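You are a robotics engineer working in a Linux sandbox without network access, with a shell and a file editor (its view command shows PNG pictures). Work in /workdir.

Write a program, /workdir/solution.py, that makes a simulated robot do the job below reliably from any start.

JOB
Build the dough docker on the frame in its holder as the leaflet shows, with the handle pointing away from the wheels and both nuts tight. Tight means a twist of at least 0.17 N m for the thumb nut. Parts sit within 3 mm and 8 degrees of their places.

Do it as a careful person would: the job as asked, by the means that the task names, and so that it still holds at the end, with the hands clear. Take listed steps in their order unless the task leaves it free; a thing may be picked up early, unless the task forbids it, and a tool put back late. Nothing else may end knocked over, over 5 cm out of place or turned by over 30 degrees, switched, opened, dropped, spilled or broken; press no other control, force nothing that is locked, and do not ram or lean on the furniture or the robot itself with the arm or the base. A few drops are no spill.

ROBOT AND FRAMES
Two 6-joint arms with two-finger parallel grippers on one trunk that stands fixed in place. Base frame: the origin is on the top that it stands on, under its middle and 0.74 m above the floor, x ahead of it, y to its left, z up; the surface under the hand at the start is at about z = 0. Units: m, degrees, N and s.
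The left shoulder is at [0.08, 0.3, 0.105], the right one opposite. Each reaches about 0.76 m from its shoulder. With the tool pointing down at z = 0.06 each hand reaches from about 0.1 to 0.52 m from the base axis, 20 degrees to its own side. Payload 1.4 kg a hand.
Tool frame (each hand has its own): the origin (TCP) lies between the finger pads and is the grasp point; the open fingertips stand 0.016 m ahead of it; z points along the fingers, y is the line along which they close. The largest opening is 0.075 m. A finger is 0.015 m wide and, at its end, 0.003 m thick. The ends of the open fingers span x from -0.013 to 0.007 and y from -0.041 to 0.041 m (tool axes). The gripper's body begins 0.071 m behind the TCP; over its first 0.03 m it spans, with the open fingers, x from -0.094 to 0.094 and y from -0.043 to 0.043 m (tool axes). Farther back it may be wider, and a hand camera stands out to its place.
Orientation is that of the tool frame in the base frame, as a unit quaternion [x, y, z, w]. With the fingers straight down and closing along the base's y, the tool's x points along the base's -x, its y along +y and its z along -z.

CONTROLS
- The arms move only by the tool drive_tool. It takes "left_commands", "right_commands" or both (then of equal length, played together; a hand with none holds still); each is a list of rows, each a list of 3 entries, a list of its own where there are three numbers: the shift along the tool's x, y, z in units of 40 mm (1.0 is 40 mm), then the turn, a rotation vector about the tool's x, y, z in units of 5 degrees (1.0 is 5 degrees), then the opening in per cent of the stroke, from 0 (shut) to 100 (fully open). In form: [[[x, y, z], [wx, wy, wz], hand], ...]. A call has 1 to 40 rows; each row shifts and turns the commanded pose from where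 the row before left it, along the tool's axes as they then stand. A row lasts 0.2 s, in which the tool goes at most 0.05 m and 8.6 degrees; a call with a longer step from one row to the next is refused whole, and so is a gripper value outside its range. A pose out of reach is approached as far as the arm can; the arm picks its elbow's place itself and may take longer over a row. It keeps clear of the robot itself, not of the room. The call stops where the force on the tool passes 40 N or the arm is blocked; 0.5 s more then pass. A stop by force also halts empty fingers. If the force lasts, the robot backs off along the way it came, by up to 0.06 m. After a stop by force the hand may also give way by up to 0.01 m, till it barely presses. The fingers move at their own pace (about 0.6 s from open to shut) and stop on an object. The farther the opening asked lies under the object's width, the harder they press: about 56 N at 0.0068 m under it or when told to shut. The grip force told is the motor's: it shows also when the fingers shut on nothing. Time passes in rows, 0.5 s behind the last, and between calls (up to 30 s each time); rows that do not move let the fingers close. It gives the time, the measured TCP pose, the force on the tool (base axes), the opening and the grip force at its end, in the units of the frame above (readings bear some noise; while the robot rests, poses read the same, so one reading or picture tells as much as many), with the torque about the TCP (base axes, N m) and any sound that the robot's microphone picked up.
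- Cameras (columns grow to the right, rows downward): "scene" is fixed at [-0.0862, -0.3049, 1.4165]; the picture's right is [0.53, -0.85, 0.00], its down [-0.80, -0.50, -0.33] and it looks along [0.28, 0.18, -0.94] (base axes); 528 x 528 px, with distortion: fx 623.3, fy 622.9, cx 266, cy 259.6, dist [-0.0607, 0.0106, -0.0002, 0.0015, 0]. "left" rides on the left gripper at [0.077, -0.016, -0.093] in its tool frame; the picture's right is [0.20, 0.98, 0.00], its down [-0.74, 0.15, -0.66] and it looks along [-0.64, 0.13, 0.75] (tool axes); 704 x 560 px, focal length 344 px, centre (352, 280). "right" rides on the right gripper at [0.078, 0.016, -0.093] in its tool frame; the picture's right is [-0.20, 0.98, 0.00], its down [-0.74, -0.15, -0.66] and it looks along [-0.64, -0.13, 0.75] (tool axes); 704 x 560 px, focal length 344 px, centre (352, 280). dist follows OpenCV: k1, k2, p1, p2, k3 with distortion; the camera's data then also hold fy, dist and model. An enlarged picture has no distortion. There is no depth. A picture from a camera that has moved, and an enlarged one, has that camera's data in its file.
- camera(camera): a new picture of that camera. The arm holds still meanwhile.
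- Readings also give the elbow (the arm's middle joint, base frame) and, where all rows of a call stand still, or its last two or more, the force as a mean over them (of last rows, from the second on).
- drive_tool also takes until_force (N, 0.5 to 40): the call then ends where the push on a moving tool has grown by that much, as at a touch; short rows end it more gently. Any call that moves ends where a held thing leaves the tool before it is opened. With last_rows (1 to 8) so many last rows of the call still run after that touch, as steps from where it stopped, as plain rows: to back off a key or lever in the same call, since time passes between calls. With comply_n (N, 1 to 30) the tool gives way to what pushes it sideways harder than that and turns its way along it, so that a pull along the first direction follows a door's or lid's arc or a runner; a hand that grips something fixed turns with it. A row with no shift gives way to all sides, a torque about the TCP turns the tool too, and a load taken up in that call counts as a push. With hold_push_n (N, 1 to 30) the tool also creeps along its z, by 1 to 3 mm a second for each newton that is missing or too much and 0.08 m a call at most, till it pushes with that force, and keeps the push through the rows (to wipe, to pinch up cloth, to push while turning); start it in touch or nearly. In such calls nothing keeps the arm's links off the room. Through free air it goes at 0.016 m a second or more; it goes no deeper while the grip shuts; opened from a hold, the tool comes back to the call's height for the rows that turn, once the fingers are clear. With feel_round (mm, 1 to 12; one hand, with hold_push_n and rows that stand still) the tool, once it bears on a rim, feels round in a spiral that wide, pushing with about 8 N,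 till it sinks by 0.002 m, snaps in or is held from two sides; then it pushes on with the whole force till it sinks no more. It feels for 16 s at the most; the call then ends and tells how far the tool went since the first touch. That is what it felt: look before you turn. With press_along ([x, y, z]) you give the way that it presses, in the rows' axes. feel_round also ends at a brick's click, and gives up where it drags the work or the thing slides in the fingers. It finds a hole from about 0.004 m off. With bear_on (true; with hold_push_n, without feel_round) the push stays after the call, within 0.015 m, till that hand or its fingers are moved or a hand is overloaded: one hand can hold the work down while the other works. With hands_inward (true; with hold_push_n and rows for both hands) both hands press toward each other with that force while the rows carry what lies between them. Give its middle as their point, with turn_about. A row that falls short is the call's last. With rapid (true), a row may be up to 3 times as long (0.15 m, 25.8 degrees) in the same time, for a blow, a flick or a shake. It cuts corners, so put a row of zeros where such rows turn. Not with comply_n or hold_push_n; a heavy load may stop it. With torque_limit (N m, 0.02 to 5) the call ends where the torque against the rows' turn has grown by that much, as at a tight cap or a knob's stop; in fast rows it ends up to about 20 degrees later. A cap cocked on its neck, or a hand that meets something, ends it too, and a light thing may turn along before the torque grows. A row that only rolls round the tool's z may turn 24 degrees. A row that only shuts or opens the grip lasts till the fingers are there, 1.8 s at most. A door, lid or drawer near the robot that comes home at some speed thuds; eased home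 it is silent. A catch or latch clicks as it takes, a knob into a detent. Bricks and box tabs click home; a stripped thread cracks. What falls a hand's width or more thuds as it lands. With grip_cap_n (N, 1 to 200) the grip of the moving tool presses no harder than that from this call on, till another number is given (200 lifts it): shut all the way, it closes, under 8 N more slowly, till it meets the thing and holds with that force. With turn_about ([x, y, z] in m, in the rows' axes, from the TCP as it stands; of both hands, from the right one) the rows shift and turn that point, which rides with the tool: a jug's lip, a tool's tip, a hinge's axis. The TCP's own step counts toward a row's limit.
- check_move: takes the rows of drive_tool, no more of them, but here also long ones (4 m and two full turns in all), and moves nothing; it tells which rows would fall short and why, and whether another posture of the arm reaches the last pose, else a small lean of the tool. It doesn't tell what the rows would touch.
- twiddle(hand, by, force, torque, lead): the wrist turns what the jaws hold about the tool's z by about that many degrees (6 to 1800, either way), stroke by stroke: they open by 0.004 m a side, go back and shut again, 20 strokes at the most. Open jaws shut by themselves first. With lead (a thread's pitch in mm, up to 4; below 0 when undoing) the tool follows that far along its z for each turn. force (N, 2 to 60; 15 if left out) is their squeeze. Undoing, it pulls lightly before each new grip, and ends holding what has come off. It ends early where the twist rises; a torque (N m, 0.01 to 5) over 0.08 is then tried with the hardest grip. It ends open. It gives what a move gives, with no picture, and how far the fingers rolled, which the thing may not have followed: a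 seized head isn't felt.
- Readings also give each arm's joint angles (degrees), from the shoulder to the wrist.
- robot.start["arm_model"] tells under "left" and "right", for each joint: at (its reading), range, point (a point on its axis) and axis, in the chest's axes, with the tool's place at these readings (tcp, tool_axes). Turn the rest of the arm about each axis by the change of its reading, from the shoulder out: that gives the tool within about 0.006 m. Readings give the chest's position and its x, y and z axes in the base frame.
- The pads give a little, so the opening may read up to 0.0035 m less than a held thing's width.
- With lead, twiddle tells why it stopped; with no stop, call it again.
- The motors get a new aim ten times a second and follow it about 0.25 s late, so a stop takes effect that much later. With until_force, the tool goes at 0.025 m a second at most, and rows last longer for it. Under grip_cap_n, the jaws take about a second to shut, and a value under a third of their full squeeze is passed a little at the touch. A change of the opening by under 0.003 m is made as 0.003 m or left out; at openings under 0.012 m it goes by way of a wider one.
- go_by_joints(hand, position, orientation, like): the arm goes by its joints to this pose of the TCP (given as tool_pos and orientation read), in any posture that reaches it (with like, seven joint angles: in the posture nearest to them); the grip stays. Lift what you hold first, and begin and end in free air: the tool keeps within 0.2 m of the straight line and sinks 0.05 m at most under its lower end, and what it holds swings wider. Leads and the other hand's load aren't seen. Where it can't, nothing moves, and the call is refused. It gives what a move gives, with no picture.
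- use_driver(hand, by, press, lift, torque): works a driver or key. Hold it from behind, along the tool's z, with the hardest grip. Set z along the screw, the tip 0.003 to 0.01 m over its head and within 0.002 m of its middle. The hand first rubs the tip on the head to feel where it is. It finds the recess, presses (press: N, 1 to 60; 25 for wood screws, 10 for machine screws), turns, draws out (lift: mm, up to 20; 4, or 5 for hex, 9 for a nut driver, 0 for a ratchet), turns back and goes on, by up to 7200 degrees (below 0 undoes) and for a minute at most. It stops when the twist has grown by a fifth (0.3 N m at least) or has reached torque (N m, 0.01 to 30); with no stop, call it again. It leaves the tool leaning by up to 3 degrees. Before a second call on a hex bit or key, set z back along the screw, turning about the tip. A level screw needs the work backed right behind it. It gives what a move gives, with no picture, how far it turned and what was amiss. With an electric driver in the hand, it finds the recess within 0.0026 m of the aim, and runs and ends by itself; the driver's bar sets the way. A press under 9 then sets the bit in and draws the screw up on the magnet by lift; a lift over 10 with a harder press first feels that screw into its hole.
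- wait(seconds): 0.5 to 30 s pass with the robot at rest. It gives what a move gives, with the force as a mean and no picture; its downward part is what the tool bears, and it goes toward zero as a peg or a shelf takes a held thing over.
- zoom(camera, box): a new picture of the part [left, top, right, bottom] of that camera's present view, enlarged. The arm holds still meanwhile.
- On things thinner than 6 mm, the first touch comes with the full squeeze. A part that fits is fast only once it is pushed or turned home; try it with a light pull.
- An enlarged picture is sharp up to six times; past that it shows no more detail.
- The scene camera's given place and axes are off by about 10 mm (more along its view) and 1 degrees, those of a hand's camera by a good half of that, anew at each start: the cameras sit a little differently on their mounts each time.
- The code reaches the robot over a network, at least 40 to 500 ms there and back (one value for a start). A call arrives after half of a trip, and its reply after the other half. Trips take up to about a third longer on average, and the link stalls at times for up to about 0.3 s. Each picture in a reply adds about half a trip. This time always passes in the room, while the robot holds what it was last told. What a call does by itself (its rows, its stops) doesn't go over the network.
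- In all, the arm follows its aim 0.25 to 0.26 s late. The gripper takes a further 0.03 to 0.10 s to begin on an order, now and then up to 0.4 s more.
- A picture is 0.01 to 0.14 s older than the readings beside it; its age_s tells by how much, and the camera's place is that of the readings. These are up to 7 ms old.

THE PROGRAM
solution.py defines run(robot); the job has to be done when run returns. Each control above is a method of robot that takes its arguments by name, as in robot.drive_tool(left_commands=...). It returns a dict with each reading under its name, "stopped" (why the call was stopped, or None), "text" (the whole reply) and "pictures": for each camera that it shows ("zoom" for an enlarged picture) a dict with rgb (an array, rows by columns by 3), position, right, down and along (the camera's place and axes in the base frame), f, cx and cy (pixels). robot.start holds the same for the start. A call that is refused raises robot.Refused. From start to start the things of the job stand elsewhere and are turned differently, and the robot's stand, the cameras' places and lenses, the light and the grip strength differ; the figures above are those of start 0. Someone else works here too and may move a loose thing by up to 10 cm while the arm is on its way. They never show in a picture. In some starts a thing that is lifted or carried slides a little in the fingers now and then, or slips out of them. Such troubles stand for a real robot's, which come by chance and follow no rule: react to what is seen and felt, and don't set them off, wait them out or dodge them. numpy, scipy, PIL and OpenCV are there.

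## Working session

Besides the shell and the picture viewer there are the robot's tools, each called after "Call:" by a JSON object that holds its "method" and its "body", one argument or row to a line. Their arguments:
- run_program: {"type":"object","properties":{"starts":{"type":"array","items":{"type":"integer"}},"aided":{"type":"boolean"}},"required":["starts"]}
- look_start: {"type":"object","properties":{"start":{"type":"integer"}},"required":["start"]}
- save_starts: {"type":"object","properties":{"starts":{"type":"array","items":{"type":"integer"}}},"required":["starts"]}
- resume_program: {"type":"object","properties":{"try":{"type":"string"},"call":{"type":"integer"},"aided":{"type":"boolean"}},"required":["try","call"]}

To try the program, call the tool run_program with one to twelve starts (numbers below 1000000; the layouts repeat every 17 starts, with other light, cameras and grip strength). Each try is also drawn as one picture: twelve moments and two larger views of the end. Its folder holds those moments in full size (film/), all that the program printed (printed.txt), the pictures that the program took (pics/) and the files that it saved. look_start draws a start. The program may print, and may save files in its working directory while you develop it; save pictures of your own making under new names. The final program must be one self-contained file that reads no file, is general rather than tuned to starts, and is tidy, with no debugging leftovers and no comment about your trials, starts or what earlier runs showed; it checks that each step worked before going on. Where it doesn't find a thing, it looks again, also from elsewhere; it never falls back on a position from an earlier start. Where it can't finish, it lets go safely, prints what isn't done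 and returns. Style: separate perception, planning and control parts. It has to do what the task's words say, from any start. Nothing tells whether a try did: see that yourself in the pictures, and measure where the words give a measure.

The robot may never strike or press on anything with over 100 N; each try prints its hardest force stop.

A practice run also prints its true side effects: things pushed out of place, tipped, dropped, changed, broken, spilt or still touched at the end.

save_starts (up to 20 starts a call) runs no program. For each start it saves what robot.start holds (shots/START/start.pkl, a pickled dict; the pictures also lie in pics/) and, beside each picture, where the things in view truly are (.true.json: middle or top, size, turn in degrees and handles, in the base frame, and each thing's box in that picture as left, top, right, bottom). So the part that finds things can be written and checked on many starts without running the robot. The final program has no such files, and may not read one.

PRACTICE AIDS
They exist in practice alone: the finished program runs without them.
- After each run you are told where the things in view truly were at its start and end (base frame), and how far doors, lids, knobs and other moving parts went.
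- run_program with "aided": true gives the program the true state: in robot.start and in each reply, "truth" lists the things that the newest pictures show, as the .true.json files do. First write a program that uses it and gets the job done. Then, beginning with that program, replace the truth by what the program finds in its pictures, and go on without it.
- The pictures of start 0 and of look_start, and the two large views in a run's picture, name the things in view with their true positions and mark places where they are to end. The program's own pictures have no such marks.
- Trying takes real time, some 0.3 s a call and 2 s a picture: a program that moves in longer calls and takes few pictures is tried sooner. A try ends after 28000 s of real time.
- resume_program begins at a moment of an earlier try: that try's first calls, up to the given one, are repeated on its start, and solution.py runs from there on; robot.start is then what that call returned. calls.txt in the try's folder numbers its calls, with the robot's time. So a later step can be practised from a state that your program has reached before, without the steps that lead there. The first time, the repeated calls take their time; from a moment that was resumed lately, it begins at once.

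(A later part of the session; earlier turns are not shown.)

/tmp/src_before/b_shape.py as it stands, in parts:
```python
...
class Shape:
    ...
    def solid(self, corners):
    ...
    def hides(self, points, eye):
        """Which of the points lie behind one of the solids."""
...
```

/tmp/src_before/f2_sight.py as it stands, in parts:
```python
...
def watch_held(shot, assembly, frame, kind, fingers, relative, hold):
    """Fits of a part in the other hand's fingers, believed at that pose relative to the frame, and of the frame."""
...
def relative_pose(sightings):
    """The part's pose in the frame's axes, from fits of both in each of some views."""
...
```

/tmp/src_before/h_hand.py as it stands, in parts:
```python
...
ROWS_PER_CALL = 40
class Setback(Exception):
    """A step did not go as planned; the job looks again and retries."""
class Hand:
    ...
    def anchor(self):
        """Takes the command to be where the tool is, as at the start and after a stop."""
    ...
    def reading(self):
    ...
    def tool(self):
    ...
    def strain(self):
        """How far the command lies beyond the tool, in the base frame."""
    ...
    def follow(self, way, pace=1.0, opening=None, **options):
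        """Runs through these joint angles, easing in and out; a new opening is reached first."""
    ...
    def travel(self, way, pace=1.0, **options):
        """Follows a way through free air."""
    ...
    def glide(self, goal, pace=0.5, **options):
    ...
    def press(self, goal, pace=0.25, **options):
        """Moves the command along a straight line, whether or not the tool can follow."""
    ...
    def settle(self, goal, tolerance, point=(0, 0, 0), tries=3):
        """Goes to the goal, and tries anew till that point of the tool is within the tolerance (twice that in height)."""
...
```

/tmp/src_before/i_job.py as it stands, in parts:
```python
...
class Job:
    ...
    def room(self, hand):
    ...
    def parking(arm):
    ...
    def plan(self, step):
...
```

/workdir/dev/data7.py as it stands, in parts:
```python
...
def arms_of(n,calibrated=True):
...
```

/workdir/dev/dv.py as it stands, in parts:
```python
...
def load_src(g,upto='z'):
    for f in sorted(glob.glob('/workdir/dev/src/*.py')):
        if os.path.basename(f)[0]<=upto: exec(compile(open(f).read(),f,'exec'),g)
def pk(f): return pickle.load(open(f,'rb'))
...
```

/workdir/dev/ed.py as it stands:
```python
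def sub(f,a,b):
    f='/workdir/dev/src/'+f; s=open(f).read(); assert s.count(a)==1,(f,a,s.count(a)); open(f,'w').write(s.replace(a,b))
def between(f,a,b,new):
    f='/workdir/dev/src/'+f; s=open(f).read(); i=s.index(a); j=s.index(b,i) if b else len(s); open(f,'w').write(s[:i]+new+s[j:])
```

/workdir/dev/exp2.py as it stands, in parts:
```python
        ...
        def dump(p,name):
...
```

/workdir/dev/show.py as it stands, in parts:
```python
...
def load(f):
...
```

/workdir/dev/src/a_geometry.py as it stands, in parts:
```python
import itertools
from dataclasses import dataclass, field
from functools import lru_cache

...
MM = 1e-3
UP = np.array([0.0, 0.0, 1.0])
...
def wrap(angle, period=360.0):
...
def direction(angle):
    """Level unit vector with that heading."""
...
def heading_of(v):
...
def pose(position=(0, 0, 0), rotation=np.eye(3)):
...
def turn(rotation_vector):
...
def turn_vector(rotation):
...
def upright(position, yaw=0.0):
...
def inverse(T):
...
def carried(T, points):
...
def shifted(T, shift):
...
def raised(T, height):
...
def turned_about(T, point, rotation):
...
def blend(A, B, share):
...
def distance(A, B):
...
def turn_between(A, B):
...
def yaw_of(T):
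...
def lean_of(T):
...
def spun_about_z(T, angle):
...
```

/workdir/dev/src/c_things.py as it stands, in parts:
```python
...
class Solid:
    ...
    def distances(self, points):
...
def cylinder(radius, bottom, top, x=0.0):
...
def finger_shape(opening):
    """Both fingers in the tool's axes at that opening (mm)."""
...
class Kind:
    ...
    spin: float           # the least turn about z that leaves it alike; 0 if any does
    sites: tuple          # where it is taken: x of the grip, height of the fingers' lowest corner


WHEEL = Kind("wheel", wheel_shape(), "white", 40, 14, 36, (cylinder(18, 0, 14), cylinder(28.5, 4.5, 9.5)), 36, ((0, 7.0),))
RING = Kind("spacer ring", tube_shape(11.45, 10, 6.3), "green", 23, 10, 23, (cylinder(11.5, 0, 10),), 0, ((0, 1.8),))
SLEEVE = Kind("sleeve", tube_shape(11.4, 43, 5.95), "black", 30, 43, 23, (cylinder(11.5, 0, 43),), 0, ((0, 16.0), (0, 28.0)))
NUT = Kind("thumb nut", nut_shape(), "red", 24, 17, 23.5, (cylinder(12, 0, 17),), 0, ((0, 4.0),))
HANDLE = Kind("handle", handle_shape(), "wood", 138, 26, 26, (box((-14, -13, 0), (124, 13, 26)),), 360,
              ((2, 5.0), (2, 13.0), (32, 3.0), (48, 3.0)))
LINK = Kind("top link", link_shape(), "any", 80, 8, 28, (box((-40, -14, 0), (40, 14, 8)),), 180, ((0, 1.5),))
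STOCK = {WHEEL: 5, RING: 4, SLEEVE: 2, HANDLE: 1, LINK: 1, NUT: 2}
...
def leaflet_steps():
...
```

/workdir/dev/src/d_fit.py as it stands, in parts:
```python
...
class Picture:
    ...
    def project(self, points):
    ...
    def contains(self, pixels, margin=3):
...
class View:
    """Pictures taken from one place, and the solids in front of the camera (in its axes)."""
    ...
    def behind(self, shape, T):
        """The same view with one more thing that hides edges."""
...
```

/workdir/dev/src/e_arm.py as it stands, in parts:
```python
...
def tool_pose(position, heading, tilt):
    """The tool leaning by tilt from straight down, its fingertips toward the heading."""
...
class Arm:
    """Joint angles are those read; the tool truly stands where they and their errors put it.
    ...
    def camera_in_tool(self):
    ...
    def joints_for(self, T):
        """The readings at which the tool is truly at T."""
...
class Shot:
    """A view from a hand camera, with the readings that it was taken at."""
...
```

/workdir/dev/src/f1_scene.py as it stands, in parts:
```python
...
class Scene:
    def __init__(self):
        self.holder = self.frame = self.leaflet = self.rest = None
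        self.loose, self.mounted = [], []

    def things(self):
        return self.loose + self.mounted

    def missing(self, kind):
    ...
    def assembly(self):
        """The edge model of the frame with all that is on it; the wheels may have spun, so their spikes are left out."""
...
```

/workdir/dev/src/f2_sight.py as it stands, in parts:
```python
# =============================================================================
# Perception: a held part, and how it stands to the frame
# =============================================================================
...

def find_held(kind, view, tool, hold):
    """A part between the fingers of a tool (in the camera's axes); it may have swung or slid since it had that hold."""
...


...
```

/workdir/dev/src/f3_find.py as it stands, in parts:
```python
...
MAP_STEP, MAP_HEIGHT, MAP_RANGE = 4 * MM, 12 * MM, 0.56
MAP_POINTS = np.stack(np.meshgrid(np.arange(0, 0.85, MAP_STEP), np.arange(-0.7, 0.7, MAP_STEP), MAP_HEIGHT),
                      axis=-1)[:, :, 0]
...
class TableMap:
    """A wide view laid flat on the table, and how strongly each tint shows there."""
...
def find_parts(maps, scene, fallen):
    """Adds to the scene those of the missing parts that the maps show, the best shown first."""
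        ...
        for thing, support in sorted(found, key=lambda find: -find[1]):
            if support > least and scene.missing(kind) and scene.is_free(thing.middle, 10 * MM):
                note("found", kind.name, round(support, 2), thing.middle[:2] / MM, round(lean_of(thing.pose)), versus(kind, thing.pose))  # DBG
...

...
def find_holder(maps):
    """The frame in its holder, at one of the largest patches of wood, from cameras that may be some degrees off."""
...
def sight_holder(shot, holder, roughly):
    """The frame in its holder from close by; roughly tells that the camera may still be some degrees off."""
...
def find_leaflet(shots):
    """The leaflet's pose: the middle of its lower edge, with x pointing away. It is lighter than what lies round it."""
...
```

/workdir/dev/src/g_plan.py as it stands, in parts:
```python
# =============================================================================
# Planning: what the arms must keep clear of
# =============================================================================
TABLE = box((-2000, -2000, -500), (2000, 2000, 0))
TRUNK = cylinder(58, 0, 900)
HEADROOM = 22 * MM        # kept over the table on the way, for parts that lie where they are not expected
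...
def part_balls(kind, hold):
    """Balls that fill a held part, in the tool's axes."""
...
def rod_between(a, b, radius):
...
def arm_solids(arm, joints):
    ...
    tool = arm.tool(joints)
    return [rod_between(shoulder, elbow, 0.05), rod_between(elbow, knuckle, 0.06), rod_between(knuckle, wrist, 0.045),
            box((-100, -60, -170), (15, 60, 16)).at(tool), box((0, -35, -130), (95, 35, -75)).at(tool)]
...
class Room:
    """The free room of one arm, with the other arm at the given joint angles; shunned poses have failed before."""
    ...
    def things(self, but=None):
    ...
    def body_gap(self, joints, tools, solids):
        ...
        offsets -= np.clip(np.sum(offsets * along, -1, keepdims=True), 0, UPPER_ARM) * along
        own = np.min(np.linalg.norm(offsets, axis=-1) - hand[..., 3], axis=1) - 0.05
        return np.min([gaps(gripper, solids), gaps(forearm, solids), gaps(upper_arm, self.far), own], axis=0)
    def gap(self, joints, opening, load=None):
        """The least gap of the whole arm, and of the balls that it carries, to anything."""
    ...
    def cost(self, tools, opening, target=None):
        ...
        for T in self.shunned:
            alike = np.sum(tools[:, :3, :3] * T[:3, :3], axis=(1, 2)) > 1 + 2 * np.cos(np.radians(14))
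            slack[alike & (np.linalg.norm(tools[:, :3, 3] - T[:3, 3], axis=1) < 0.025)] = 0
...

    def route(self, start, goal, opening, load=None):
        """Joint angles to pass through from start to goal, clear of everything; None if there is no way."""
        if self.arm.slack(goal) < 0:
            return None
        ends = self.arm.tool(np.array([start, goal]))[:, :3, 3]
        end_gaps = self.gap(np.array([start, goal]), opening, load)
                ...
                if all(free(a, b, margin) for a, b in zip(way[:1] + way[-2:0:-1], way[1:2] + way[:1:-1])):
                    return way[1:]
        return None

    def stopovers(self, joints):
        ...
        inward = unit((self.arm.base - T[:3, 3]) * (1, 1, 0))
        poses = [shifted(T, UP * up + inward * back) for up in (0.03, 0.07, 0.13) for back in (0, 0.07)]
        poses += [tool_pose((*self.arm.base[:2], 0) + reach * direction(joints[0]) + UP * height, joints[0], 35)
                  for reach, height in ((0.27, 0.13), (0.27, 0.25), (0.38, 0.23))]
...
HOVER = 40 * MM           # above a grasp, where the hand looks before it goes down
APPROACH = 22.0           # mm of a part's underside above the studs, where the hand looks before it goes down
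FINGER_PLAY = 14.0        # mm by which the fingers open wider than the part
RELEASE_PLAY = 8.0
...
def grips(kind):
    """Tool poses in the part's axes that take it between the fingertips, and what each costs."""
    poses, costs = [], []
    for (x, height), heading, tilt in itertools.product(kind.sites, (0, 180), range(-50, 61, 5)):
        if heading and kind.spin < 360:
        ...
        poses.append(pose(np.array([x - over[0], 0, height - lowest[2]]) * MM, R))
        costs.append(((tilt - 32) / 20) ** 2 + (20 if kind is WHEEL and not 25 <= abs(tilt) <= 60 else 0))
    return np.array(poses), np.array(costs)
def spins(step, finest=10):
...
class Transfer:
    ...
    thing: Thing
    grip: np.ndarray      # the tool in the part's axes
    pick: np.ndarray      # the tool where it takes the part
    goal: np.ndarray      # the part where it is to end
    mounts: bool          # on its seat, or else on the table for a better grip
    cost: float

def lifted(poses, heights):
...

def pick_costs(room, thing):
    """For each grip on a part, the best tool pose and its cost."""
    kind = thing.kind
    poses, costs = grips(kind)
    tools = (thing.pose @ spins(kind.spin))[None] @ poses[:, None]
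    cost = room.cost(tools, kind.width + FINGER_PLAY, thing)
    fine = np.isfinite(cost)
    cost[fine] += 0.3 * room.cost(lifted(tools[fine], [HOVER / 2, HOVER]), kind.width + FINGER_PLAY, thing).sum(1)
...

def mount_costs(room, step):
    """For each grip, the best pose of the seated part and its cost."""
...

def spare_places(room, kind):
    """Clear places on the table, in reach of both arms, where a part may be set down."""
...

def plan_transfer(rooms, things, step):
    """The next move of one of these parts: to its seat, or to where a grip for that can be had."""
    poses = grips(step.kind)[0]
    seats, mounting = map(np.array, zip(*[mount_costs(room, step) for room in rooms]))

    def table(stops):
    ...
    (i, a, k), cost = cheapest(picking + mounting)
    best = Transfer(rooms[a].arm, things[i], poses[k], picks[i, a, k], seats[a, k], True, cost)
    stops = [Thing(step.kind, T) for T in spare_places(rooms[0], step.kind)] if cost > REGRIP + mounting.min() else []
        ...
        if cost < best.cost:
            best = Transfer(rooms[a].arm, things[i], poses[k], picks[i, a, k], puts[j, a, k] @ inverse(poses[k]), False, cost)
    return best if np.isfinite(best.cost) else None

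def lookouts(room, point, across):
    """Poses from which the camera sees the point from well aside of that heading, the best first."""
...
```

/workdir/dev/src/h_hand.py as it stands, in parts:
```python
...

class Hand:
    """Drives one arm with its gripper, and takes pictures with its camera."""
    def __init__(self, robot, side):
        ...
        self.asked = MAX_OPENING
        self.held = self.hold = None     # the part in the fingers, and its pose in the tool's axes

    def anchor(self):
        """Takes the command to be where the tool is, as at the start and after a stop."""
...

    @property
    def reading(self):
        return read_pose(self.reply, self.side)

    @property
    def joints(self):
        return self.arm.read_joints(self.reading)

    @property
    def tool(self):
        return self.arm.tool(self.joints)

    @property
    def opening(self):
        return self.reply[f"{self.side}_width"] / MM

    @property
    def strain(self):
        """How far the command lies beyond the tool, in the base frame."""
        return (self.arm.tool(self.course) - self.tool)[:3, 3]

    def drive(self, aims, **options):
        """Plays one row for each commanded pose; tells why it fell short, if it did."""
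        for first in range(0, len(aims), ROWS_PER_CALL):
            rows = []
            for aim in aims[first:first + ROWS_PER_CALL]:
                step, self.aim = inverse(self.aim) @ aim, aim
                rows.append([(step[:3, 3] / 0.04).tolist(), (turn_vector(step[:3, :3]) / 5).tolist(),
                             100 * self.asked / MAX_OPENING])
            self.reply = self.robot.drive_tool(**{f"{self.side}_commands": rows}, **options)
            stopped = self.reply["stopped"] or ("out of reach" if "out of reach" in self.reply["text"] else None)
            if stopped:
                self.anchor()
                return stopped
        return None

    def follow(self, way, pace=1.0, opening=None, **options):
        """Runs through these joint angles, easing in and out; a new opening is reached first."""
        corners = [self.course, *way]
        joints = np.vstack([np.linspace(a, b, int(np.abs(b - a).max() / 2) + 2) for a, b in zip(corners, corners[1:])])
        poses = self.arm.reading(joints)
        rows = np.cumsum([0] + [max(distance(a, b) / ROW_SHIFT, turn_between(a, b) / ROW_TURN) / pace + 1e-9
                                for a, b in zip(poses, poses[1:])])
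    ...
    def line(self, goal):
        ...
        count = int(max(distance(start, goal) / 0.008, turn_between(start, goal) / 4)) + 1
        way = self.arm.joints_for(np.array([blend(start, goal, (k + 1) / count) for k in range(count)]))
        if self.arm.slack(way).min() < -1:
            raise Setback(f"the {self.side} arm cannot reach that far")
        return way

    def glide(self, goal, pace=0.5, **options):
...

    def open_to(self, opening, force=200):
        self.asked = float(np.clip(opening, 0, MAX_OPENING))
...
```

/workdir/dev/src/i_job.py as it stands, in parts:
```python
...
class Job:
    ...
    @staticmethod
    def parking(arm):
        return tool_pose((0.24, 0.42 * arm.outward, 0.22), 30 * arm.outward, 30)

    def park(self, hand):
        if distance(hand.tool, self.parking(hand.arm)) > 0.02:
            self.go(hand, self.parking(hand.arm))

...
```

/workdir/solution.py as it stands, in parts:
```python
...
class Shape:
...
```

```bash
cd /workdir/dev; export OMP_NUM_THREADS=1; python - <<'E'
from ed import *
sub('c_things.py','''(cylinder(11.5, 0, 10),), 0, ((0, 1.8),))''','''(cylinder(11.5, 0, 10),), 0,
            ((0, 1.8, 0), (0, 4.0, 4)))''')
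sub('c_things.py',''' 36, ((0, 7.0),))''',''' 36,
             ((0, 7.0, 0),))''')
sub('c_things.py',''' 0, ((0, 16.0), (0, 28.0)))''',''' 0,
              ((0, 16.0, 0), (0, 28.0, 0)))''')
sub('c_things.py','''((0, 4.0),))''','''((0, 4.0, 0),))''')
sub('c_things.py','''((2, 5.0), (2, 13.0), (32, 3.0), (48, 3.0)))''','''((2, 5.0, 0), (2, 13.0, 1), (32, 3.0, 2), (48, 3.0, 3)))''')
sub('c_things.py','''((0, 1.5),))''','''((0, 1.5, 0),))''')
sub('c_things.py','''x of the grip, height of the fingers' lowest corner''','''x of the grip, height of the fingers' lowest corner, cost''')
sub('g_plan.py','for (x, height), heading, tilt in','for (x, height, cost), heading, tilt in')
sub('g_plan.py','''costs.append(((tilt - 32) / 20) ** 2 +''','''costs.append(cost + ((tilt - 32) / 20) ** 2 +''')
sub('g_plan.py','np.radians(14)','np.radians(9)')
sub('g_plan.py','''def lookouts(''','''def parking(arm):
    swing = 75 * arm.outward
    return tool_pose(np.append(arm.base[:2], 0.22) + 0.22 * direction(swing), swing, 30)


def lookouts(''')
E
sed -i 's/^def park(a):.*/def park(a): return a.joints_for(parking(a))/' t13.py
cat > t32.py <<'E'
from t13 import *
N=pk('/workdir/runs/019_start0/near.pkl')
for n,kind,p in ((2,RING,(.138,.292)),(5,SLEEVE,(.11,-.19)),(13,RING,(.13,.16))):
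    st=pk(f'/workdir/shots/{n}/start.pkl'); arms=[Arm(h,st) for h in ('left','right')]; s=true_scene(truth_of(n))
    th=min(s.loose,key=lambda t:np.linalg.norm(t.pose[:2,3]-p)); step=[x for x in leaflet_steps() if x.kind is kind][-1]; shun={a.side:[] for a in arms}
    print(n,park(arms[0])); base=th.pose
    for d in ((0,0,0),(8,0,0),(-8,0,0),(0,8,0),(0,-8,0)) if n==2 else [(0,0,0)]:
      th.pose=shifted(base,np.array(d)*MM); shun={a.side:[] for a in arms}; print(d)
      for k in range(60):
        t=time.time(); rooms=[Room(a,s,b,park(b),shun[a.side]) for a,b in (arms,arms[::-1])]
        q=plan_transfer(rooms,[th],step)
        if not q: print('  NONE'); break
        c=[d for d in N if d['side']==q.arm.side and distance(d['T'],q.pick)<.03]; c.sort(key=lambda d:turn_between(d['T'],q.pick))
        r=rooms[q.arm is arms[1]]; w=r.route(park(q.arm),q.arm.joints_for(raised(q.pick,HOVER)),37); ok=any(d['ok'] for d in c[:2])
        if ok or n==2: print('  ',k,q.arm.side,ht(q.pick),'cost %.1f'%q.cost,q.mounts,[(ht(d['T']),d['ok']) for d in c[:2]],'route',w and len(w),'%.1fs'%(time.time()-t))
        shun[q.arm.side].append(q.pick)
E
python t32.py | awk 'NR<60'
```

```text
2 [ 75.   -24.53 103.84  70.55   0.     0.  ]
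(0, 0, 0)
  NONE
(8, 0, 0)
   0 right -230/ 50 cost 56.1 True [('-229/ 50', False), ('-229/ 50', True)] route 3 1.3s
  NONE
(-8, 0, 0)
  NONE
(0, 8, 0)
  NONE
(0, -8, 0)
   0 right -230/ 50 cost 61.2 True [('-229/ 50', False), ('-229/ 50', True)] route None 1.3s
   1 right  -40/-40 cost 71.6 True [('  18/ 31', False), ('  26/ 31', False)] route 2 1.1s
  NONE
5 [ 75.   -24.54 103.87  70.54   0.     0.  ]
(0, 0, 0)
   33 right   23/-35 cost 20.5 True [('  26/-40', True), ('  26/-30', False)] route 1 1.3s
   40 right   33/-35 cost 22.6 True [('  34/-30', False), ('  34/-40', True)] route 2 1.3s
   45 left -117/ 40 cost 26.2 True [('-116/ 40', True), ('-116/ 40', True)] route 1 1.4s
   46 left -107/ 45 cost 26.3 True [('-108/ 40', True), ('-108/ 50', True)] route 1 1.4s
   48 left -127/ 45 cost 26.8 True [('-124/ 50', True), ('-124/ 50', True)] route 1 1.4s
   49 right   13/-40 cost 26.8 True [('  10/-40', True), ('  18/-40', True)] route 1 1.4s
   50 left -137/ 45 cost 27.4 True [('-140/ 40', True), ('-140/ 40', True)] route 1 1.4s
   52 left -117/ 50 cost 28.3 True [('-116/ 50', True), ('-116/ 50', True)] route 1 1.4s
   55 left -147/ 50 cost 29.3 True [('-148/ 50', True), ('-148/ 50', True)] route 1 1.3s
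   56 left -107/ 55 cost 29.8 True [('-108/ 50', True), ('-108/ 50', True)] route 1 1.3s
   57 left -137/ 55 cost 29.9 True [('-140/ 50', True), ('-140/ 50', True)] route 1 1.3s
   58 left -127/ 55 cost 30.1 True [('-124/ 50', True), ('-124/ 50', True)] route 1 1.3s
   59 left  -97/ 55 cost 30.8 True [('-100/ 50', True), ('-100/ 50', True)] route 1 1.3s
13 [ 75.   -24.7  103.87  70.55   0.     0.  ]
(0, 0, 0)
   2 left -134/ 35 cost 8.0 True [('-135/ 30', True), ('-135/ 40', True)] route 1 1.1s
   4 left -124/ 35 cost 8.4 True [('-127/ 30', False), ('-127/ 40', True)] route 1 1.1s
   6 left  -34/ -5 cost 8.5 False [(' -31/  0', False), (' -31/-10', True)] route 1 1.1s
   7 left -144/ 35 cost 8.7 True [('-143/ 30', True), ('-143/ 40', True)] route 1 1.1s
   10 left  -44/ -5 cost 9.1 False [(' -47/  0', False), (' -47/-10', True)] route 2 1.1s
   14 left  -24/ -5 cost 9.7 False [(' -23/  0', False), (' -23/-10', True)] route 1 1.2s
   17 left -124/ 45 cost 9.9 True [('-127/ 40', True), ('-127/ 50', False)] route 2 1.2s
   23 left  -44/-15 cost 10.8 False [(' -47/-20', True), (' -47/-10', True)] route 1 1.2s
   24 left  -54/-15 cost 10.9 False [(' -55/-20', True), (' -55/-10', True)] route 2 1.2s
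   26 left  -34/-15 cost 11.1 False [(' -31/-20', True), (' -31/-10', True)] route 1 1.2s
   31 left   -4/ -5 cost 12.5 False [('  -7/  0', False), ('  -7/-10', True)] route 1 1.2s
   32 left  -24/-15 cost 12.6 False [(' -23/-20', True), (' -23/-10', True)] route 1 1.2s
   34 left  -14/-10 cost 12.6 False [(' -15/-10', True), ('  -7/-10', True)] route 1 1.2s
   48 left  -64/-20 cost 13.5 False [(' -63/-20', True), (' -71/-20', True)] route 2 1.3s
   49 left  -44/-25 cost 13.5 False [(' -47/-20', True), (' -47/-30', True)] route 1 1.3s
   51 left  -54/-25 cost 13.5 False [(' -55/-20', True), (' -55/-30', True)] route 1 1.3s
   52 left    6/ -5 cost 13.6 False [('   9/  0', False), ('   9/-10', True)] route 1 1.3s
   55 left -134/ 45 cost 13.8 True [('-135/ 40', True), ('-127/ 40', True)] route 2 1.3s
   58 left -104/ -5 cost 14.1 False [('-103/  0', False), ('-103/-10', True)] route 2 1.2s
```

```bash
cd /workdir/dev; export OMP_NUM_THREADS=1; python - <<'E'
from ed import *
sub('g_plan.py','rod_between(shoulder, elbow, 0.05)','rod_between(shoulder, elbow, 0.04)')
sub('g_plan.py','for back in (0, 0.07)]','for back in (0, 0.07)]\n        poses += [shifted(T, UP * up + inward * 0.16) for up in (0.04, 0.11)]')
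sub('g_plan.py','''def pick_costs(room, thing):
    """For each grip on a part, the best tool pose and its cost."""
    kind = thing.kind
    poses, costs = grips(kind)
    tools = (thing.pose @ spins(kind.spin))[None] @ poses[:, None]
    cost = room.cost(tools, kind.width + FINGER_PLAY, thing)
''','''def likenesses(thing):
    """The poses of a part that cannot be told from its own, and that do not stand on their heads."""
    poses = thing.pose @ spins(thing.kind.spin)
    if thing.kind is not NUT:
        poses = np.concatenate([poses, poses @ pose(UP * thing.kind.height * MM, turn([180, 0, 0]))])
    return poses[poses[:, 2, 2] > min(-0.5, poses[:, 2, 2].max() - 0.1)]


def pick_costs(room, thing):
    """For each grip on a part, the best tool pose and its cost."""
    kind = thing.kind
    poses, costs = grips(kind)
    tools = likenesses(thing)[None] @ poses[:, None]
    cost = room.cost(tools, kind.width + FINGER_PLAY, thing) + 100 * tools[..., 2, 1] ** 2
''')
s=open('src/g_plan.py').read()
i=s.index('def parking(')
s=s[:i]+'''
# =============================================================================
# Planning: places to wait and to look from
# =============================================================================
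'''+s[i:].rstrip()+'''


def clearness(reach):
    """The chance that a part is made out from that far."""
    return np.clip((MAP_RANGE - reach) / 0.3, 0, 0.85)


def likely_places(rooms, near):
    """For each point of the table's map, the odds that a part lost near that point, or never seen, lies there."""
    odds = 0.004 * np.max([np.linalg.norm(MAP_POINTS - room.arm.base, axis=-1) < 0.66 for room in rooms], axis=0)
    if near is not None:
        odds += (1 + (np.linalg.norm((MAP_POINTS - near)[..., :2], axis=-1) / 0.13) ** 2) ** -2.5
    return odds * (np.min([solid.distances(MAP_POINTS) for solid in rooms[0].fixed], axis=0) > 0)


def overlooks(room, odds):
    """Poses from which the camera sees the table, each with the share of the odds that it covers."""
    arm, cover = room.arm, room.scene.cover()
    tools = np.array([tool_pose(np.append(arm.base[:2], height) + reach * direction(swing), swing + aside, tilt)
                      for swing in range(-100, 101, 20) for aside in (-70, -35, 0, 35, 70)
                      for reach, height, tilt in ((0.18, 0.14, 0), (0.26, 0.17, 0), (0.34, 0.18, 15), (0.42, 0.19, 25),
                                                  (0.5, 0.18, 30))])
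    tools = tools[np.isfinite(room.cost(tools, 0))]
    tools = tools[room.gap(arm.joints_for(tools), 0) > 25 * MM]
    marks = np.searchsorted(np.cumsum(odds), (np.arange(200) + 0.5) / 200 * odds.sum())
    points = MAP_POINTS.reshape(-1, 3)[marks]
    views = []
    for T in tools:
        camera = T @ arm.camera_in_tool
        local = carried(inverse(camera), points)
        chance = clearness(np.linalg.norm(local, axis=1)) * arm.lens.contains(arm.lens.project(local), 30)
        seen = np.flatnonzero(chance)
        hidden = (finger_shape(0).hides(carried(inverse(T), points[seen]), arm.camera_in_tool[:3, 3])
                  | cover.hides(points[seen], camera[:3, 3]))
        views.append((chance[seen[~hidden]].sum() / len(points), T))
    return views


'''
open('src/g_plan.py','w').write(s)
E
python t32.py | awk 'NR<16'
cat > t34.py <<'E'
from data7 import *
n=7; arms,h=arms_of(n); s=true_scene(truth_of(n)); rooms=[Room(a,s,b,park(b)) for a,b in (arms,arms[::-1])]
for near in (np.array([.45,0,0]),None):
  odds=likely_places(rooms,near); o0=odds.sum()
  for k in range(8):
    t=time.time(); V=[(g,r,T) for r in rooms for g,T in overlooks(r,odds)]; g,r,T=max(V,key=lambda v:v[0])
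    shot=Shot(r.arm,r.arm.joints_for(T),View([r.arm.lens]).behind(finger_shape(0),inverse(r.arm.camera_in_tool))); m=TableMap(shot,s.cover())
    odds=odds*(1-m.seen*clearness(m.range)); print(len(V),round(g,2),r.arm.side,T[:3,3],ht(T),round(odds.sum()/o0,2),'%.1fs'%(time.time()-t))
E
python t34.py
```

```text
2 [ 75.   -24.53 103.84  70.55   0.     0.  ]
(0, 0, 0)
   0 right -230/ 50 cost 62.3 True [('-229/ 50', False), ('-229/ 50', True)] route 2 1.4s
  NONE
(8, 0, 0)
   0 right -230/ 50 cost 55.0 True [('-229/ 50', False), ('-229/ 50', True)] route 2 1.3s
   1 right -240/ 50 cost 59.0 True [('-237/ 50', False), ('-237/ 50', True)] route 2 1.3s
  NONE
(-8, 0, 0)
  NONE
(0, 8, 0)
  NONE
(0, -8, 0)
   0 right -230/ 50 cost 59.1 True [('-229/ 50', False), ('-229/ 50', True)] route 2 1.1s
   1 right -240/ 50 cost 64.2 True [('-237/ 50', False), ('-237/ 50', True)] route 2 1.2s
211 0.49 left [0.32 0.08 0.18]  -75/ 15 0.53 0.2s
211 0.34 left [0.32 0.08 0.18]   -5/ 15 0.37 0.2s
211 0.28 left [0.38 0.03 0.19]  -40/ 25 0.3 0.2s
211 0.23 right [ 0.45 -0.16  0.19]   55/ 25 0.25 0.2s
211 0.17 right [ 0.38 -0.18  0.18]   55/ 15 0.23 0.2s
211 0.18 left [0.38 0.03 0.19]  -75/ 25 0.21 0.2s
211 0.15 left [0.45 0.16 0.19]  -55/ 25 0.2 0.2s
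211 0.14 left [0.2  0.18 0.14]  -75/  0 0.18 0.2s
211 0.13 left [0.2  0.18 0.14]   30/  0 0.89 0.2s
211 0.15 right [ 0.23 -0.36  0.14]   15/  0 0.76 0.2s
211 0.14 left [0.4  0.3  0.18]   35/ 15 0.66 0.2s
211 0.14 right [ 0.4  -0.3   0.18]    0/ 15 0.57 0.2s
211 0.11 left [0.09 0.12 0.14]  -10/  0 0.51 0.2s
211 0.13 left [0.09 0.48 0.14]   10/  0 0.45 0.1s
211 0.14 right [ 0.09 -0.48  0.14]  -10/  0 0.38 0.1s
211 0.13 left [0.4  0.3  0.18]    0/ 15 0.34 0.2s
```

```bash
cd /workdir/dev; python - <<'E'
import pickle,glob,re,collections
f=glob.glob('/workdir/runs/*/self.pkl')[0]; D=pickle.load(open(f,'rb'))
c=collections.OrderedDict()
for d in D: c.setdefault(re.sub(r'[-\d.]+(, [-\d.]+)*','#',d['text']),[]).append(d['text'])
for k,v in list(c.items())[:14]: print(len(v),repr(v[0][:700]))
E
grep -h "stopped\|  >" /workdir/runs/01[0-8]*/log.txt | cut -c12- | sed 's/[-0-9.]\+/#/g' | sort | uniq -c | sort -rn | head -20 | cut -c1-400
```

```text
70 "left hand would fall short: row 32, 33, 34, 35, 36, 37, 38, 39, 40 (row 32: the arm would meet the robot's body; short by 0.012 m and 3.0 degrees; no clear posture reaches the last pose from here)"
348 'every row is in reach'
74 "left hand would fall short: row 27, 28, 29, 30, 31, 32, 33, 34, 35, 36, 37, 38, 39, 40 (row 27: the arm would meet the robot's body; short by 0.005 m and 1.0 degrees; no clear posture reaches the last pose from here; it does with the tool turned by [-11.0, 26.0, 10.0] degrees about the base axes)"
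13 "left hand would fall short: row 20, 21, 22, 23, 24, 25, 26, 27, 28, 29, 30, 31, 32, 33, 34, 35, 36, 37, 38, 39, 40 (row 20: the arm would meet the robot's body; short by 0.005 m and 1.0 degrees; another posture of the arm reaches the last pose)"
20 "right hand would fall short: row 31, 32, 33, 34, 35, 36, 37, 38, 39, 40 (row 31: the arm would meet the robot's body; short by 0.006 m and 2.0 degrees; another posture of the arm reaches the last pose)"
72 "right hand would fall short: row 17, 18, 19, 20, 22, 23, 24, 25, 26, 27, 28, 29, 30, 31, 32, 33, 34, 35, 36, 37, 38, 39, 40 (row 17: the arm would meet the robot's body; short by 0.004 m and 0.0 degrees; no clear posture reaches the last pose from here)"
61 "right hand would fall short: row 23, 24, 25, 26, 27, 28, 29, 30, 31, 32, 33, 34, 35, 36, 37, 38, 39, 40 (row 23: the arm would meet the robot's body; short by 0.004 m and 1.0 degrees; no clear posture reaches the last pose from here; it does with the tool turned by [-22.0, -6.0, -19.0] degrees about the base axes)"
1 'right hand would fall short: row 40 (row 40: the arm would meet the other arm; short by 0.009 m and 1.0 degrees; no clear posture reaches the last pose from here; it does with the tool turned by [-1.0, 15.0, 3.0] degrees about the base axes)'
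1 'right hand would fall short: row 39, 40 (row 39: the arm would meet the other arm; short by 0.008 m and 1.0 degrees; no clear posture reaches the last pose from here)'
      2 turned # stopped in row # (right hand): the held thing left the tool; the commanded pose is now the measured one [# # #] # [#, #, #] nut [# # #] y# t# | frame [# #  #] y# t#
      2   > stopped in row # (right hand): the held thing left the tool; the commanded pose is now the measured one
      2   !stopped stopped in row # (right hand): the held thing left the tool; the commanded pose is now the measured one | clock: # left_tool_pos: [#, #, #] left_orientation: [#, #, #, #] left_wrist_force: [#, #, #] left_wrist_torque: [#, #, #] left_width: # left_grip_force: # left_joint angles: [#, #, #, #, #, #, #] left_elbow: [#, #, #] right_tool_pos: [#, #, #] right_orientation: [#, #, #, #
      1 {'stopped': None, 'text': "left hand would fall short: row #, #, #, # (row #: the arm would meet the robot's body; short by # m and # degrees; another posture of the arm reaches the last pose)", 'left hand would fall short': "row #, #, #, # (row #: the arm would meet the robot's body; short by # m and # degrees; another posture of the arm reaches the last pose)", 'truth': [{'name': 'docker
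      1 turned # stopped in row # (left hand): the held thing left the tool; the commanded pose is now the measured one [# # #] # [#, #, #] nut [#  # #] y# t# | frame [# #  #] y# t#
      1   > stopped in row # (left hand): the held thing left the tool; the commanded pose is now the measured one
      1   !stopped stopped in row # (left hand): the held thing left the tool; the commanded pose is now the measured one | clock: # left_tool_pos: [#, #, #] left_orientation: [#, #, #, #] left_wrist_force: [#, #, #] left_wrist_torque: [#, #, #] left_width: # left_grip_force: # left_joint angles: [#, #, #, #, #, #, #] left_elbow: [#, #, #] right_tool_pos: [#, #, #] right_orientation: [#, #, #, #] 
```

```bash
cd /workdir; grep -rh "out of reach" runs/*/log.txt runs/*/printed.txt runs/*/calls.txt | cut -c1-330 | head -5; head -c 1200 runs/018_start7/calls.txt; echo; tail -32 runs/018_start7/log.txt | cut -c1-210
```

```text
left hand out of reach, approached as far as the arm can: row 10 (row 10: the arm would meet the robot's body; short by 0.007 m and 0.0 degrees)
left hand out of reach, approached as far as the arm can: row 1 (row 1: the arm would meet the robot's body; short by 0.005 m and 0.0 degrees)
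1 0.8 s drive_tool
2 1.0 s zoom
3 1.3 s camera
4 2.7 s drive_tool
5 2.9 s zoom
6 3.1 s camera
7 4.5 s drive_tool
8 4.6 s zoom
9 4.9 s camera
10 6.3 s drive_tool
11 6.5 s zoom
12 6.7 s camera
13 8.8 s drive_tool
14 9.0 s camera
15 12.8 s drive_tool
16 13.0 s camera
17 15.8 s drive_tool
18 15.9 s camera
19 18.9 s drive_tool
20 20.6 s drive_tool
21 20.8 s camera
22 24.6 s drive_tool
23 24.8 s camera
24 27.6 s drive_tool
25 27.7 s camera
26 30.7 s drive_tool
27 34.2 s drive_tool
28 34.4 s zoom
29 34.6 s camera
30 36.7 s drive_tool
31 36.9 s zoom
32 37.2 s camera
33 39.8 s drive_tool
34 39.9 s zoom
35 40.2 s camera
36 44.2 s drive_tool
37 44.4 s zoom
38 44.6 s camera
39 47.2 s drive_tool
40 47.3 s zoom
41 47.6 s camera
42 51.8 s drive_tool
43 54.7 s drive_tool
44 54.8 s zoom
45 55.1 s camera
46 57.3 s drive_tool
47 57.5 s zoom
48 57.8 s camera
49 60.5 s drive_tool
50 60.6 s zoom
51 60.9 s camera
52 64.9 s drive_tool
53 65.1 s zoom
54 65.4 s camera
55 68.0 s drive_tool
56 68.2 s zoom
57 68.5 s camera
58 71.9 s drive_tool
59 77.6 s drive_tool
60 77.8 s zoom
61 79.7 s drive_tool
62 80.6 s drive_tool
63 81.5 s drive_tool
64 83.1 s drive_tool
65 84.6 s drive_tool
66 84.8 s zoom
67 88.3 s dri
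 153   382 checkpoint turning 153
 154   389 turned 12 None [-1.01  0.66  0.38] 0.0 [0.05, 0.04, 0.02] 
 155   394 back None 141.4 [-0.86  0.09 -0.54] 50.0 [-0.07, -0.01, -0.07] 
 156   394 look 0 0.2 0.16 [-26.    0.2 138. ] lean [0.2 0.1] moved [1.08 3.66 4.67] [-1.12  0.47  0.57]
 157   404 turned 12 None [-0.4  -0.16  0.68] 0.0 [0.06, -0.03, 0.01] 
 158   410 back None 141 [ 0.35 -0.99 -0.06] 49.9 [-0.09, 0.03, -0.08] 
 159   410 look 0 0.21 0.17 [-26.   -0.3 136.2] lean [ 0.1 -0.1] moved [ 7.23 -1.6   7.26] [ 0.4   1.23 -0.69]
 160   420 turned 12 None [-1.44  0.74 -0.24] 0.0 [0.03, -0.03, 0.02] 
 161   425 back None 141 [-0.1   0.21  0.66] 49.8 [-0.07, -0.03, -0.11] 
 162   425 look 0 0.21 0.15 [-26.   -0.2 137.8] lean [ 0.3 -0.1] moved [-0.08  7.06  3.5 ] [-2.39 -0.16  2.12]
 163   435 turned 20 None [-0.17 -0.04 -0.47] 0.0 [0.09, 0.01, 0.06] 
 164   441 back None 141 [-1.15 -2.9  -7.56] 49.7 [0.08, -0.02, 0.0] 
 165   441 look 0 0.09 0.09 [-26.    0.1 138.2] lean [-0.4 -0.3] moved [-1.1  -0.92  4.84] [ 0.16 -0.07 -0.6 ]
 166   451 turned 20 None [-0.88  0.27 -0.38] 0.0 [-0.01, 0.05, 0.05] 
 167   456 back None 141 [-0.4  -0.71 -3.7 ] 50.4 [-0.04, -0.05, -0.05] 
 168   456 look 0 0.1 0.18 [-26.   -0.7 139.7] lean [ 0.4 -0.3] moved [-3.07  0.79 -3.44] [-0.43 -0.48 -0.18]
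 169   465 turned 30 None [-1.13 -0.78  0.17] 0.0 [0.08, 0.06, 0.09] 
 170   470 back None 141 [-2.46 -1.25 -4.83] 49.7 [-0.04, -0.05, -0.13] 
 171   470 look 0 0.1 0.1 [-26.  -0. 139.] lean [0.  0.4] moved [-1.11  0.91  5.24] [ 0.47  0.   -1.56]
 172   479 turned 30 None [-0.8  -0.56 -0.13] 0.0 [0.06, 0.09, 0.04] 
 173   484 back None 141 [ 0.36  0.3  -1.24] 50.4 [-0.09, -0.07, -0.09] 
 174   484 look 0 0.18 0.23 [-26.   -0.  139.8] lean [-0.1 -0. ] moved [5.84 3.29 4.94] [-1.63  2.28 -0.09]
Traceback (most recent call last):
  File "solution.py", line 1615, in run
    try: experiment(job, state)
         ~~~~~~~~~~^^^^^^^^^^^^
  File "solution.py", line 1687, in experiment
    s = hand.follow(arc(z - (2 if stroke < 2 else .3), 0, L), .9 if z > 141.5 else .6, opening=0, grip_cap_n=force)
  File "solution.py", line 1284, in follow
    joints = np.vstack([np.linspace(a, b, int(np.abs(b - a).max() / 2) + 2) for a, b in zip(corners, corners[1:])])
                                          ~~~^^^^^^^^^^^^^^^^^^^^^^^^^
ValueError: cannot convert float NaN to integer
```

```bash
cd /workdir/dev; export OMP_NUM_THREADS=1; python - <<'E'
from ed import *
sub('a_geometry.py','import itertools\n','import itertools\nimport re\n')
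# ---------------- scene
sub('f1_scene.py','''        self.loose, self.mounted = [], []
''','''        self.loose, self.mounted = [], []
        self.lost_near = None     # where a part was last known to be, till it is looked for
        self.misses = []          # places where a part was expected and a close look showed none
''')
# ---------------- sight
s=open('src/f2_sight.py').read()
s=s.replace('''# Perception: a held part, and how it stands to the frame''','''# Perception: a part from close by, in the fingers and on the frame''')
s=s.replace('''def find_held(''','''def sight_part(shot, thing, reach):
    """A loose part within reach (m) of where it is believed to lie: its pose, and how well it is shown."""
    kind = thing.kind
    yaws = (0,) if not kind.spin and lean_of(thing.pose) < 45 or reach < 0.01 else np.arange(-15, 16, 6)
    guesses = [shot.seen(turned_about(thing.pose, thing.middle, turn(UP * yaw))) for yaw in yaws]
    up = np.abs(thing.pose[2, :3])
    fit = locate(kind.shape, shot.view, guesses, trust(5 * MM, 1 + 4 * up[:2], 1 + 4 * up[2]), reach)
    seen = Thing(kind, shot.camera @ fit.pose)
    yaw = turn_vector(seen.pose[:3, :3] @ thing.pose[:3, :3].T)[2] if kind.spin or up[2] < 0.7 else 0
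    draw(shot, [(kind.shape, fit.pose)], "sight")  # DBG
    return shifted(turned_about(thing.pose, thing.middle, turn(UP * yaw)), seen.middle - thing.middle), fit.support


def find_held(''')
s=s.rstrip()+'''


def find_on_post(shot, assembly, frame, kind, seat, low, high):
    """Fits of a part that is on its post, between those heights (m) over its seat, and of the frame."""
    shape = HUB if kind is WHEEL else kind.shape
    seen = shot.seen(frame)
    stand = locate(assembly, shot.view.behind(shape, seen @ raised(seat, max(low, 0))), [seen], trust(2 * MM, 1, 1), 6 * MM)
    guesses = [stand.pose @ raised(seat, height) for height in np.arange(low, high + 2 * MM, 2 * MM)]
    play = (0.3 if kind is NUT else 0.6) * MM
    part = locate(shape, shot.view.behind(assembly, stand.pose), guesses,
                  trust((play, play, 2 * MM), 0.5 if kind is NUT else 1.5, 2), 1.5 * MM, scale=2.5, keep=4)
    draw(shot, [(shape, part.pose), (assembly, stand.pose)], "post")  # DBG
    return part, stand


'''
open('src/f2_sight.py','w').write(s)
sub('f3_find.py','''            if support > least and scene.missing''','''            doubt = 0.04 * sum(np.linalg.norm(miss - thing.middle) < 0.02 for miss in scene.misses) ** 2
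            if support > least + doubt and scene.missing''')
# ---------------- plan
sub('g_plan.py','- hand[..., 3], axis=1) - 0.05','- hand[..., 3], axis=1) - 0.036')
sub('g_plan.py','''    def route(self, start, goal, opening, load=None):
        """Joint angles to pass through from start to goal, clear of everything; None if there is no way."""
        if self.arm.slack(goal) < 0:
            return None
''','''    def routes(self, start, goal, opening, load=None):
        """Joint angles to pass through from start to goal, clear of everything: all such ways, the best first."""
        if self.arm.slack(goal) < 0:
            return
''')
sub('g_plan.py','''                    return way[1:]
        return None
''','''                    yield way[1:]
''')
between('g_plan.py','def mount_costs(','def spare_places(','''def mount_costs(room, step, poses):
    """For each of these grips, the best pose of the seated part and its cost."""
    kind = step.kind
    seats = room.scene.frame @ step.seat @ spins(kind.spin if kind.spin > 90 else 0)
    left, worst = free_descent(room, step, (seats[None] @ poses[:, None]).reshape(-1, 4, 4))
    cost = (worst + (left / 0.035) ** 2).reshape(len(poses), -1)
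    if kind in (HANDLE, LINK, NUT):
        cost = np.where(left.reshape(cost.shape) < 2 * MM, cost, np.inf)
    if kind is NUT:
        cost = cost / 2 + (240 / (stroke_lengths(cost) + 1e-3)) ** 2
    return seats[cost.argmin(1)], cost.min(1)


''')
sub('g_plan.py','''    poses = grips(step.kind)[0]
    seats, mounting = map(np.array, zip(*[mount_costs(room, step) for room in rooms]))
''','''    poses, costs = grips(step.kind)
    seats, mounting = map(np.array, zip(*[mount_costs(room, step, poses) for room in rooms]))
    mounting += costs / 2
''')
sub('g_plan.py','''def plan_transfer(''','''def resting_places(room, kind, grip):
    """Poses at which a part that is held by that grip can be set down, the handiest first."""
    places = np.array([T @ spin for T in spare_places(room, kind) for spin in spins(kind.spin, 30)]).reshape(-1, 4, 4)
    cost = room.cost(places @ grip, kind.width + FINGER_PLAY)
    return places[np.argsort(cost)[:np.isfinite(cost).sum()]]


def plan_transfer(''')
sub('g_plan.py','''    grip: np.ndarray      # the tool in the part's axes
    pick: np.ndarray      # the tool where it takes the part
    goal: np.ndarray      # the part where it is to end
    mounts: bool          # on its seat, or else on the table for a better grip
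''','''    grip: np.ndarray      # the tool in the part's axes
    pick: np.ndarray      # the tool where it takes the part
    stop: np.ndarray      # where the part is set down for a better grip; None if it goes straight to its seat
''')
sub('g_plan.py','picks[i, a, k], seats[a, k], True, cost)','picks[i, a, k], None, cost)')
sub('g_plan.py','@ inverse(poses[k]), False, cost)','@ inverse(poses[k]), cost)')
sub('g_plan.py','''    seats, mounting = map(np.array, zip(*[mount_costs(room, step, poses) for room in rooms]))
    mounting += costs / 2
''','''    mounting = np.array([mount_costs(room, step, poses)[1] for room in rooms]) + costs / 2
''')
# ---------------- hand
sub('h_hand.py','''class Hand:''','''class Unfinished(Exception):
    """A step cannot be done, and retrying would not help."""


class Hand:''')
sub('h_hand.py','''its pose in the tool's axes
''','''its pose in the tool's axes
        self.shunned = []                # poses that it failed to take
''')
between('h_hand.py','    def drive(self','    def follow(self','''    @property
    def holding(self):
        return self.held is not None and -4.5 < self.opening - self.held.width < 3

    def rows(self, aims):
        steps = [inverse(a) @ b for a, b in zip([self.aim, *aims], aims)]
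        return {f"{self.side}_commands": [[(step[:3, 3] / 0.04).tolist(), (turn_vector(step[:3, :3]) / 5).tolist(),
                                           100 * self.asked / MAX_OPENING] for step in steps]}

    def refusals(self, way, beyond=()):
        """Asks the robot whether it would refuse the way to its end, and whether any of the joint angles beyond it."""
        corners = np.array([self.joints, *way])
        lengths = np.append(0, np.cumsum(np.abs(np.diff(corners, axis=0)).max(1) + 1e-6))
        marks = np.linspace(0, lengths[-1], min(ROWS_PER_CALL - len(beyond), int(lengths[-1] / 5) + 2))
        joints = np.column_stack([np.interp(marks, lengths, column) for column in corners.T])
        try:
            text = self.robot.check_move(**self.rows(self.arm.reading(np.vstack([joints, *beyond]))))["text"]
        except self.robot.Refused:
            return True, False
        short = re.search(r"fall short: row ([\\d, ]+)", text)
        rows = np.array(re.findall(r"\\d+", short.group(1)) if short else [], int)
        note("   refusal", text[:60], "...", text[text.find("("):][:70]) if short else 0  # DBG
        return bool(np.any(rows < len(joints))), bool(np.any(rows >= len(joints)))

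    def drive(self, aims, **options):
        """Plays one row for each commanded pose; tells why it was stopped, if it was."""
        for first in range(0, len(aims), ROWS_PER_CALL):
            batch = aims[first:first + ROWS_PER_CALL]
            try:
                self.reply = self.robot.drive_tool(**self.rows(batch), **options)
            except self.robot.Refused as refusal:
                raise Setback(f"the {self.side} arm refused a move: {refusal}") from None
            self.aim = batch[-1]
            if self.reply["stopped"]:
                self.anchor()
                return self.reply["stopped"]
        return None

''')
sub('h_hand.py','''        corners = [self.course, *way]
        joints = np.vstack''','''        corners = [self.course, *way]
        if self.arm.slack(np.array(corners[1:])).min() < -1:
            raise Setback(f"the {self.side} arm cannot reach that far")
        joints = np.vstack''')
sub('h_hand.py','''        if stopped:
            raise Setback(f"the {self.side} arm fell short: {stopped}")
        self.moves += 1
        self.bias += (self.course - self.joints) * max(0.15, 1 / (self.moves + 0.3))
''','''        if stopped:
            raise Setback(stopped)
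        if "out of reach" not in self.reply["text"]:
            self.moves += 1
            self.bias += (self.course - self.joints) * max(0.15, 1 / (self.moves + 0.3))
        elif np.linalg.norm(self.strain) > 6 * MM:
            raise Setback(f"the {self.side} arm fell short")
''')
sub('h_hand.py','''        way = self.arm.joints_for(np.array([blend(start, goal, (k + 1) / count) for k in range(count)]))
        if self.arm.slack(way).min() < -1:
            raise Setback(f"the {self.side} arm cannot reach that far")
        return way
''','''        return self.arm.joints_for(np.array([blend(start, goal, (k + 1) / count) for k in range(count)]))
''')
sub('h_hand.py','''    def open_to(self''','''    def rise(self, height, pace=0.6):
        """Goes straight up by that much, or by as much of it as is in reach."""
        joints = self.arm.joints_for(lifted(self.tool, np.linspace(0, height, 12)))
        reached = int(np.cumprod(self.arm.slack(joints) > -0.5).sum())
        if height > MM and reached > 1:
            self.travel(joints[1:reached], pace)

    def open_to(self''')
E
cat > src/i_crew.py <<'E'
# =============================================================================
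# Control: both hands in the scene
# =============================================================================
class Crew:
    def __init__(self, robot):
        self.hands = [Hand(robot, side) for side in ("left", "right")]
        self.scene = Scene()

    def other(self, hand):
        return self.hands[1 - self.hands.index(hand)]

    def room(self, hand, alone=False):
        """The hand's free room, with the other hand where it is, or else parked."""
        other = self.other(hand)
        joints = other.arm.joints_for(parking(other.arm)) if alone else other.joints
        return Room(hand.arm, self.scene, other.arm, joints, hand.shunned)

    def way(self, hand, T, beyond=()):
        """A free way to that pose that the robot accepts, along with the poses beyond it; None if there is none."""
        load = part_balls(hand.held, hand.hold) if hand.held else None
        beyond = [hand.arm.joints_for(further) for further in beyond]
        if beyond and hand.arm.slack(np.array(beyond)).min() < -1:
            return None
        routes = self.room(hand).routes(hand.joints, hand.arm.joints_for(T), max(hand.opening, hand.asked), load)
        for way in itertools.islice(routes, 10):
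            on_the_way, at_the_end = hand.refusals(way, beyond)
            if at_the_end:
                break
            if not on_the_way:
                return way
        return None

    def go(self, hand, poses):
        """Goes to the first of the poses that there is a way to; tells whether there was any."""
        for T in poses:
            way = self.way(hand, T)
            if way is not None:
                hand.travel(way)
                return True
        return False

    def park(self, hand):
        T = parking(hand.arm)
        if distance(hand.tool, T) > 0.02 and not self.go(hand, [T]):
            hand.rise(0.04)
            if not self.go(hand, [T]):
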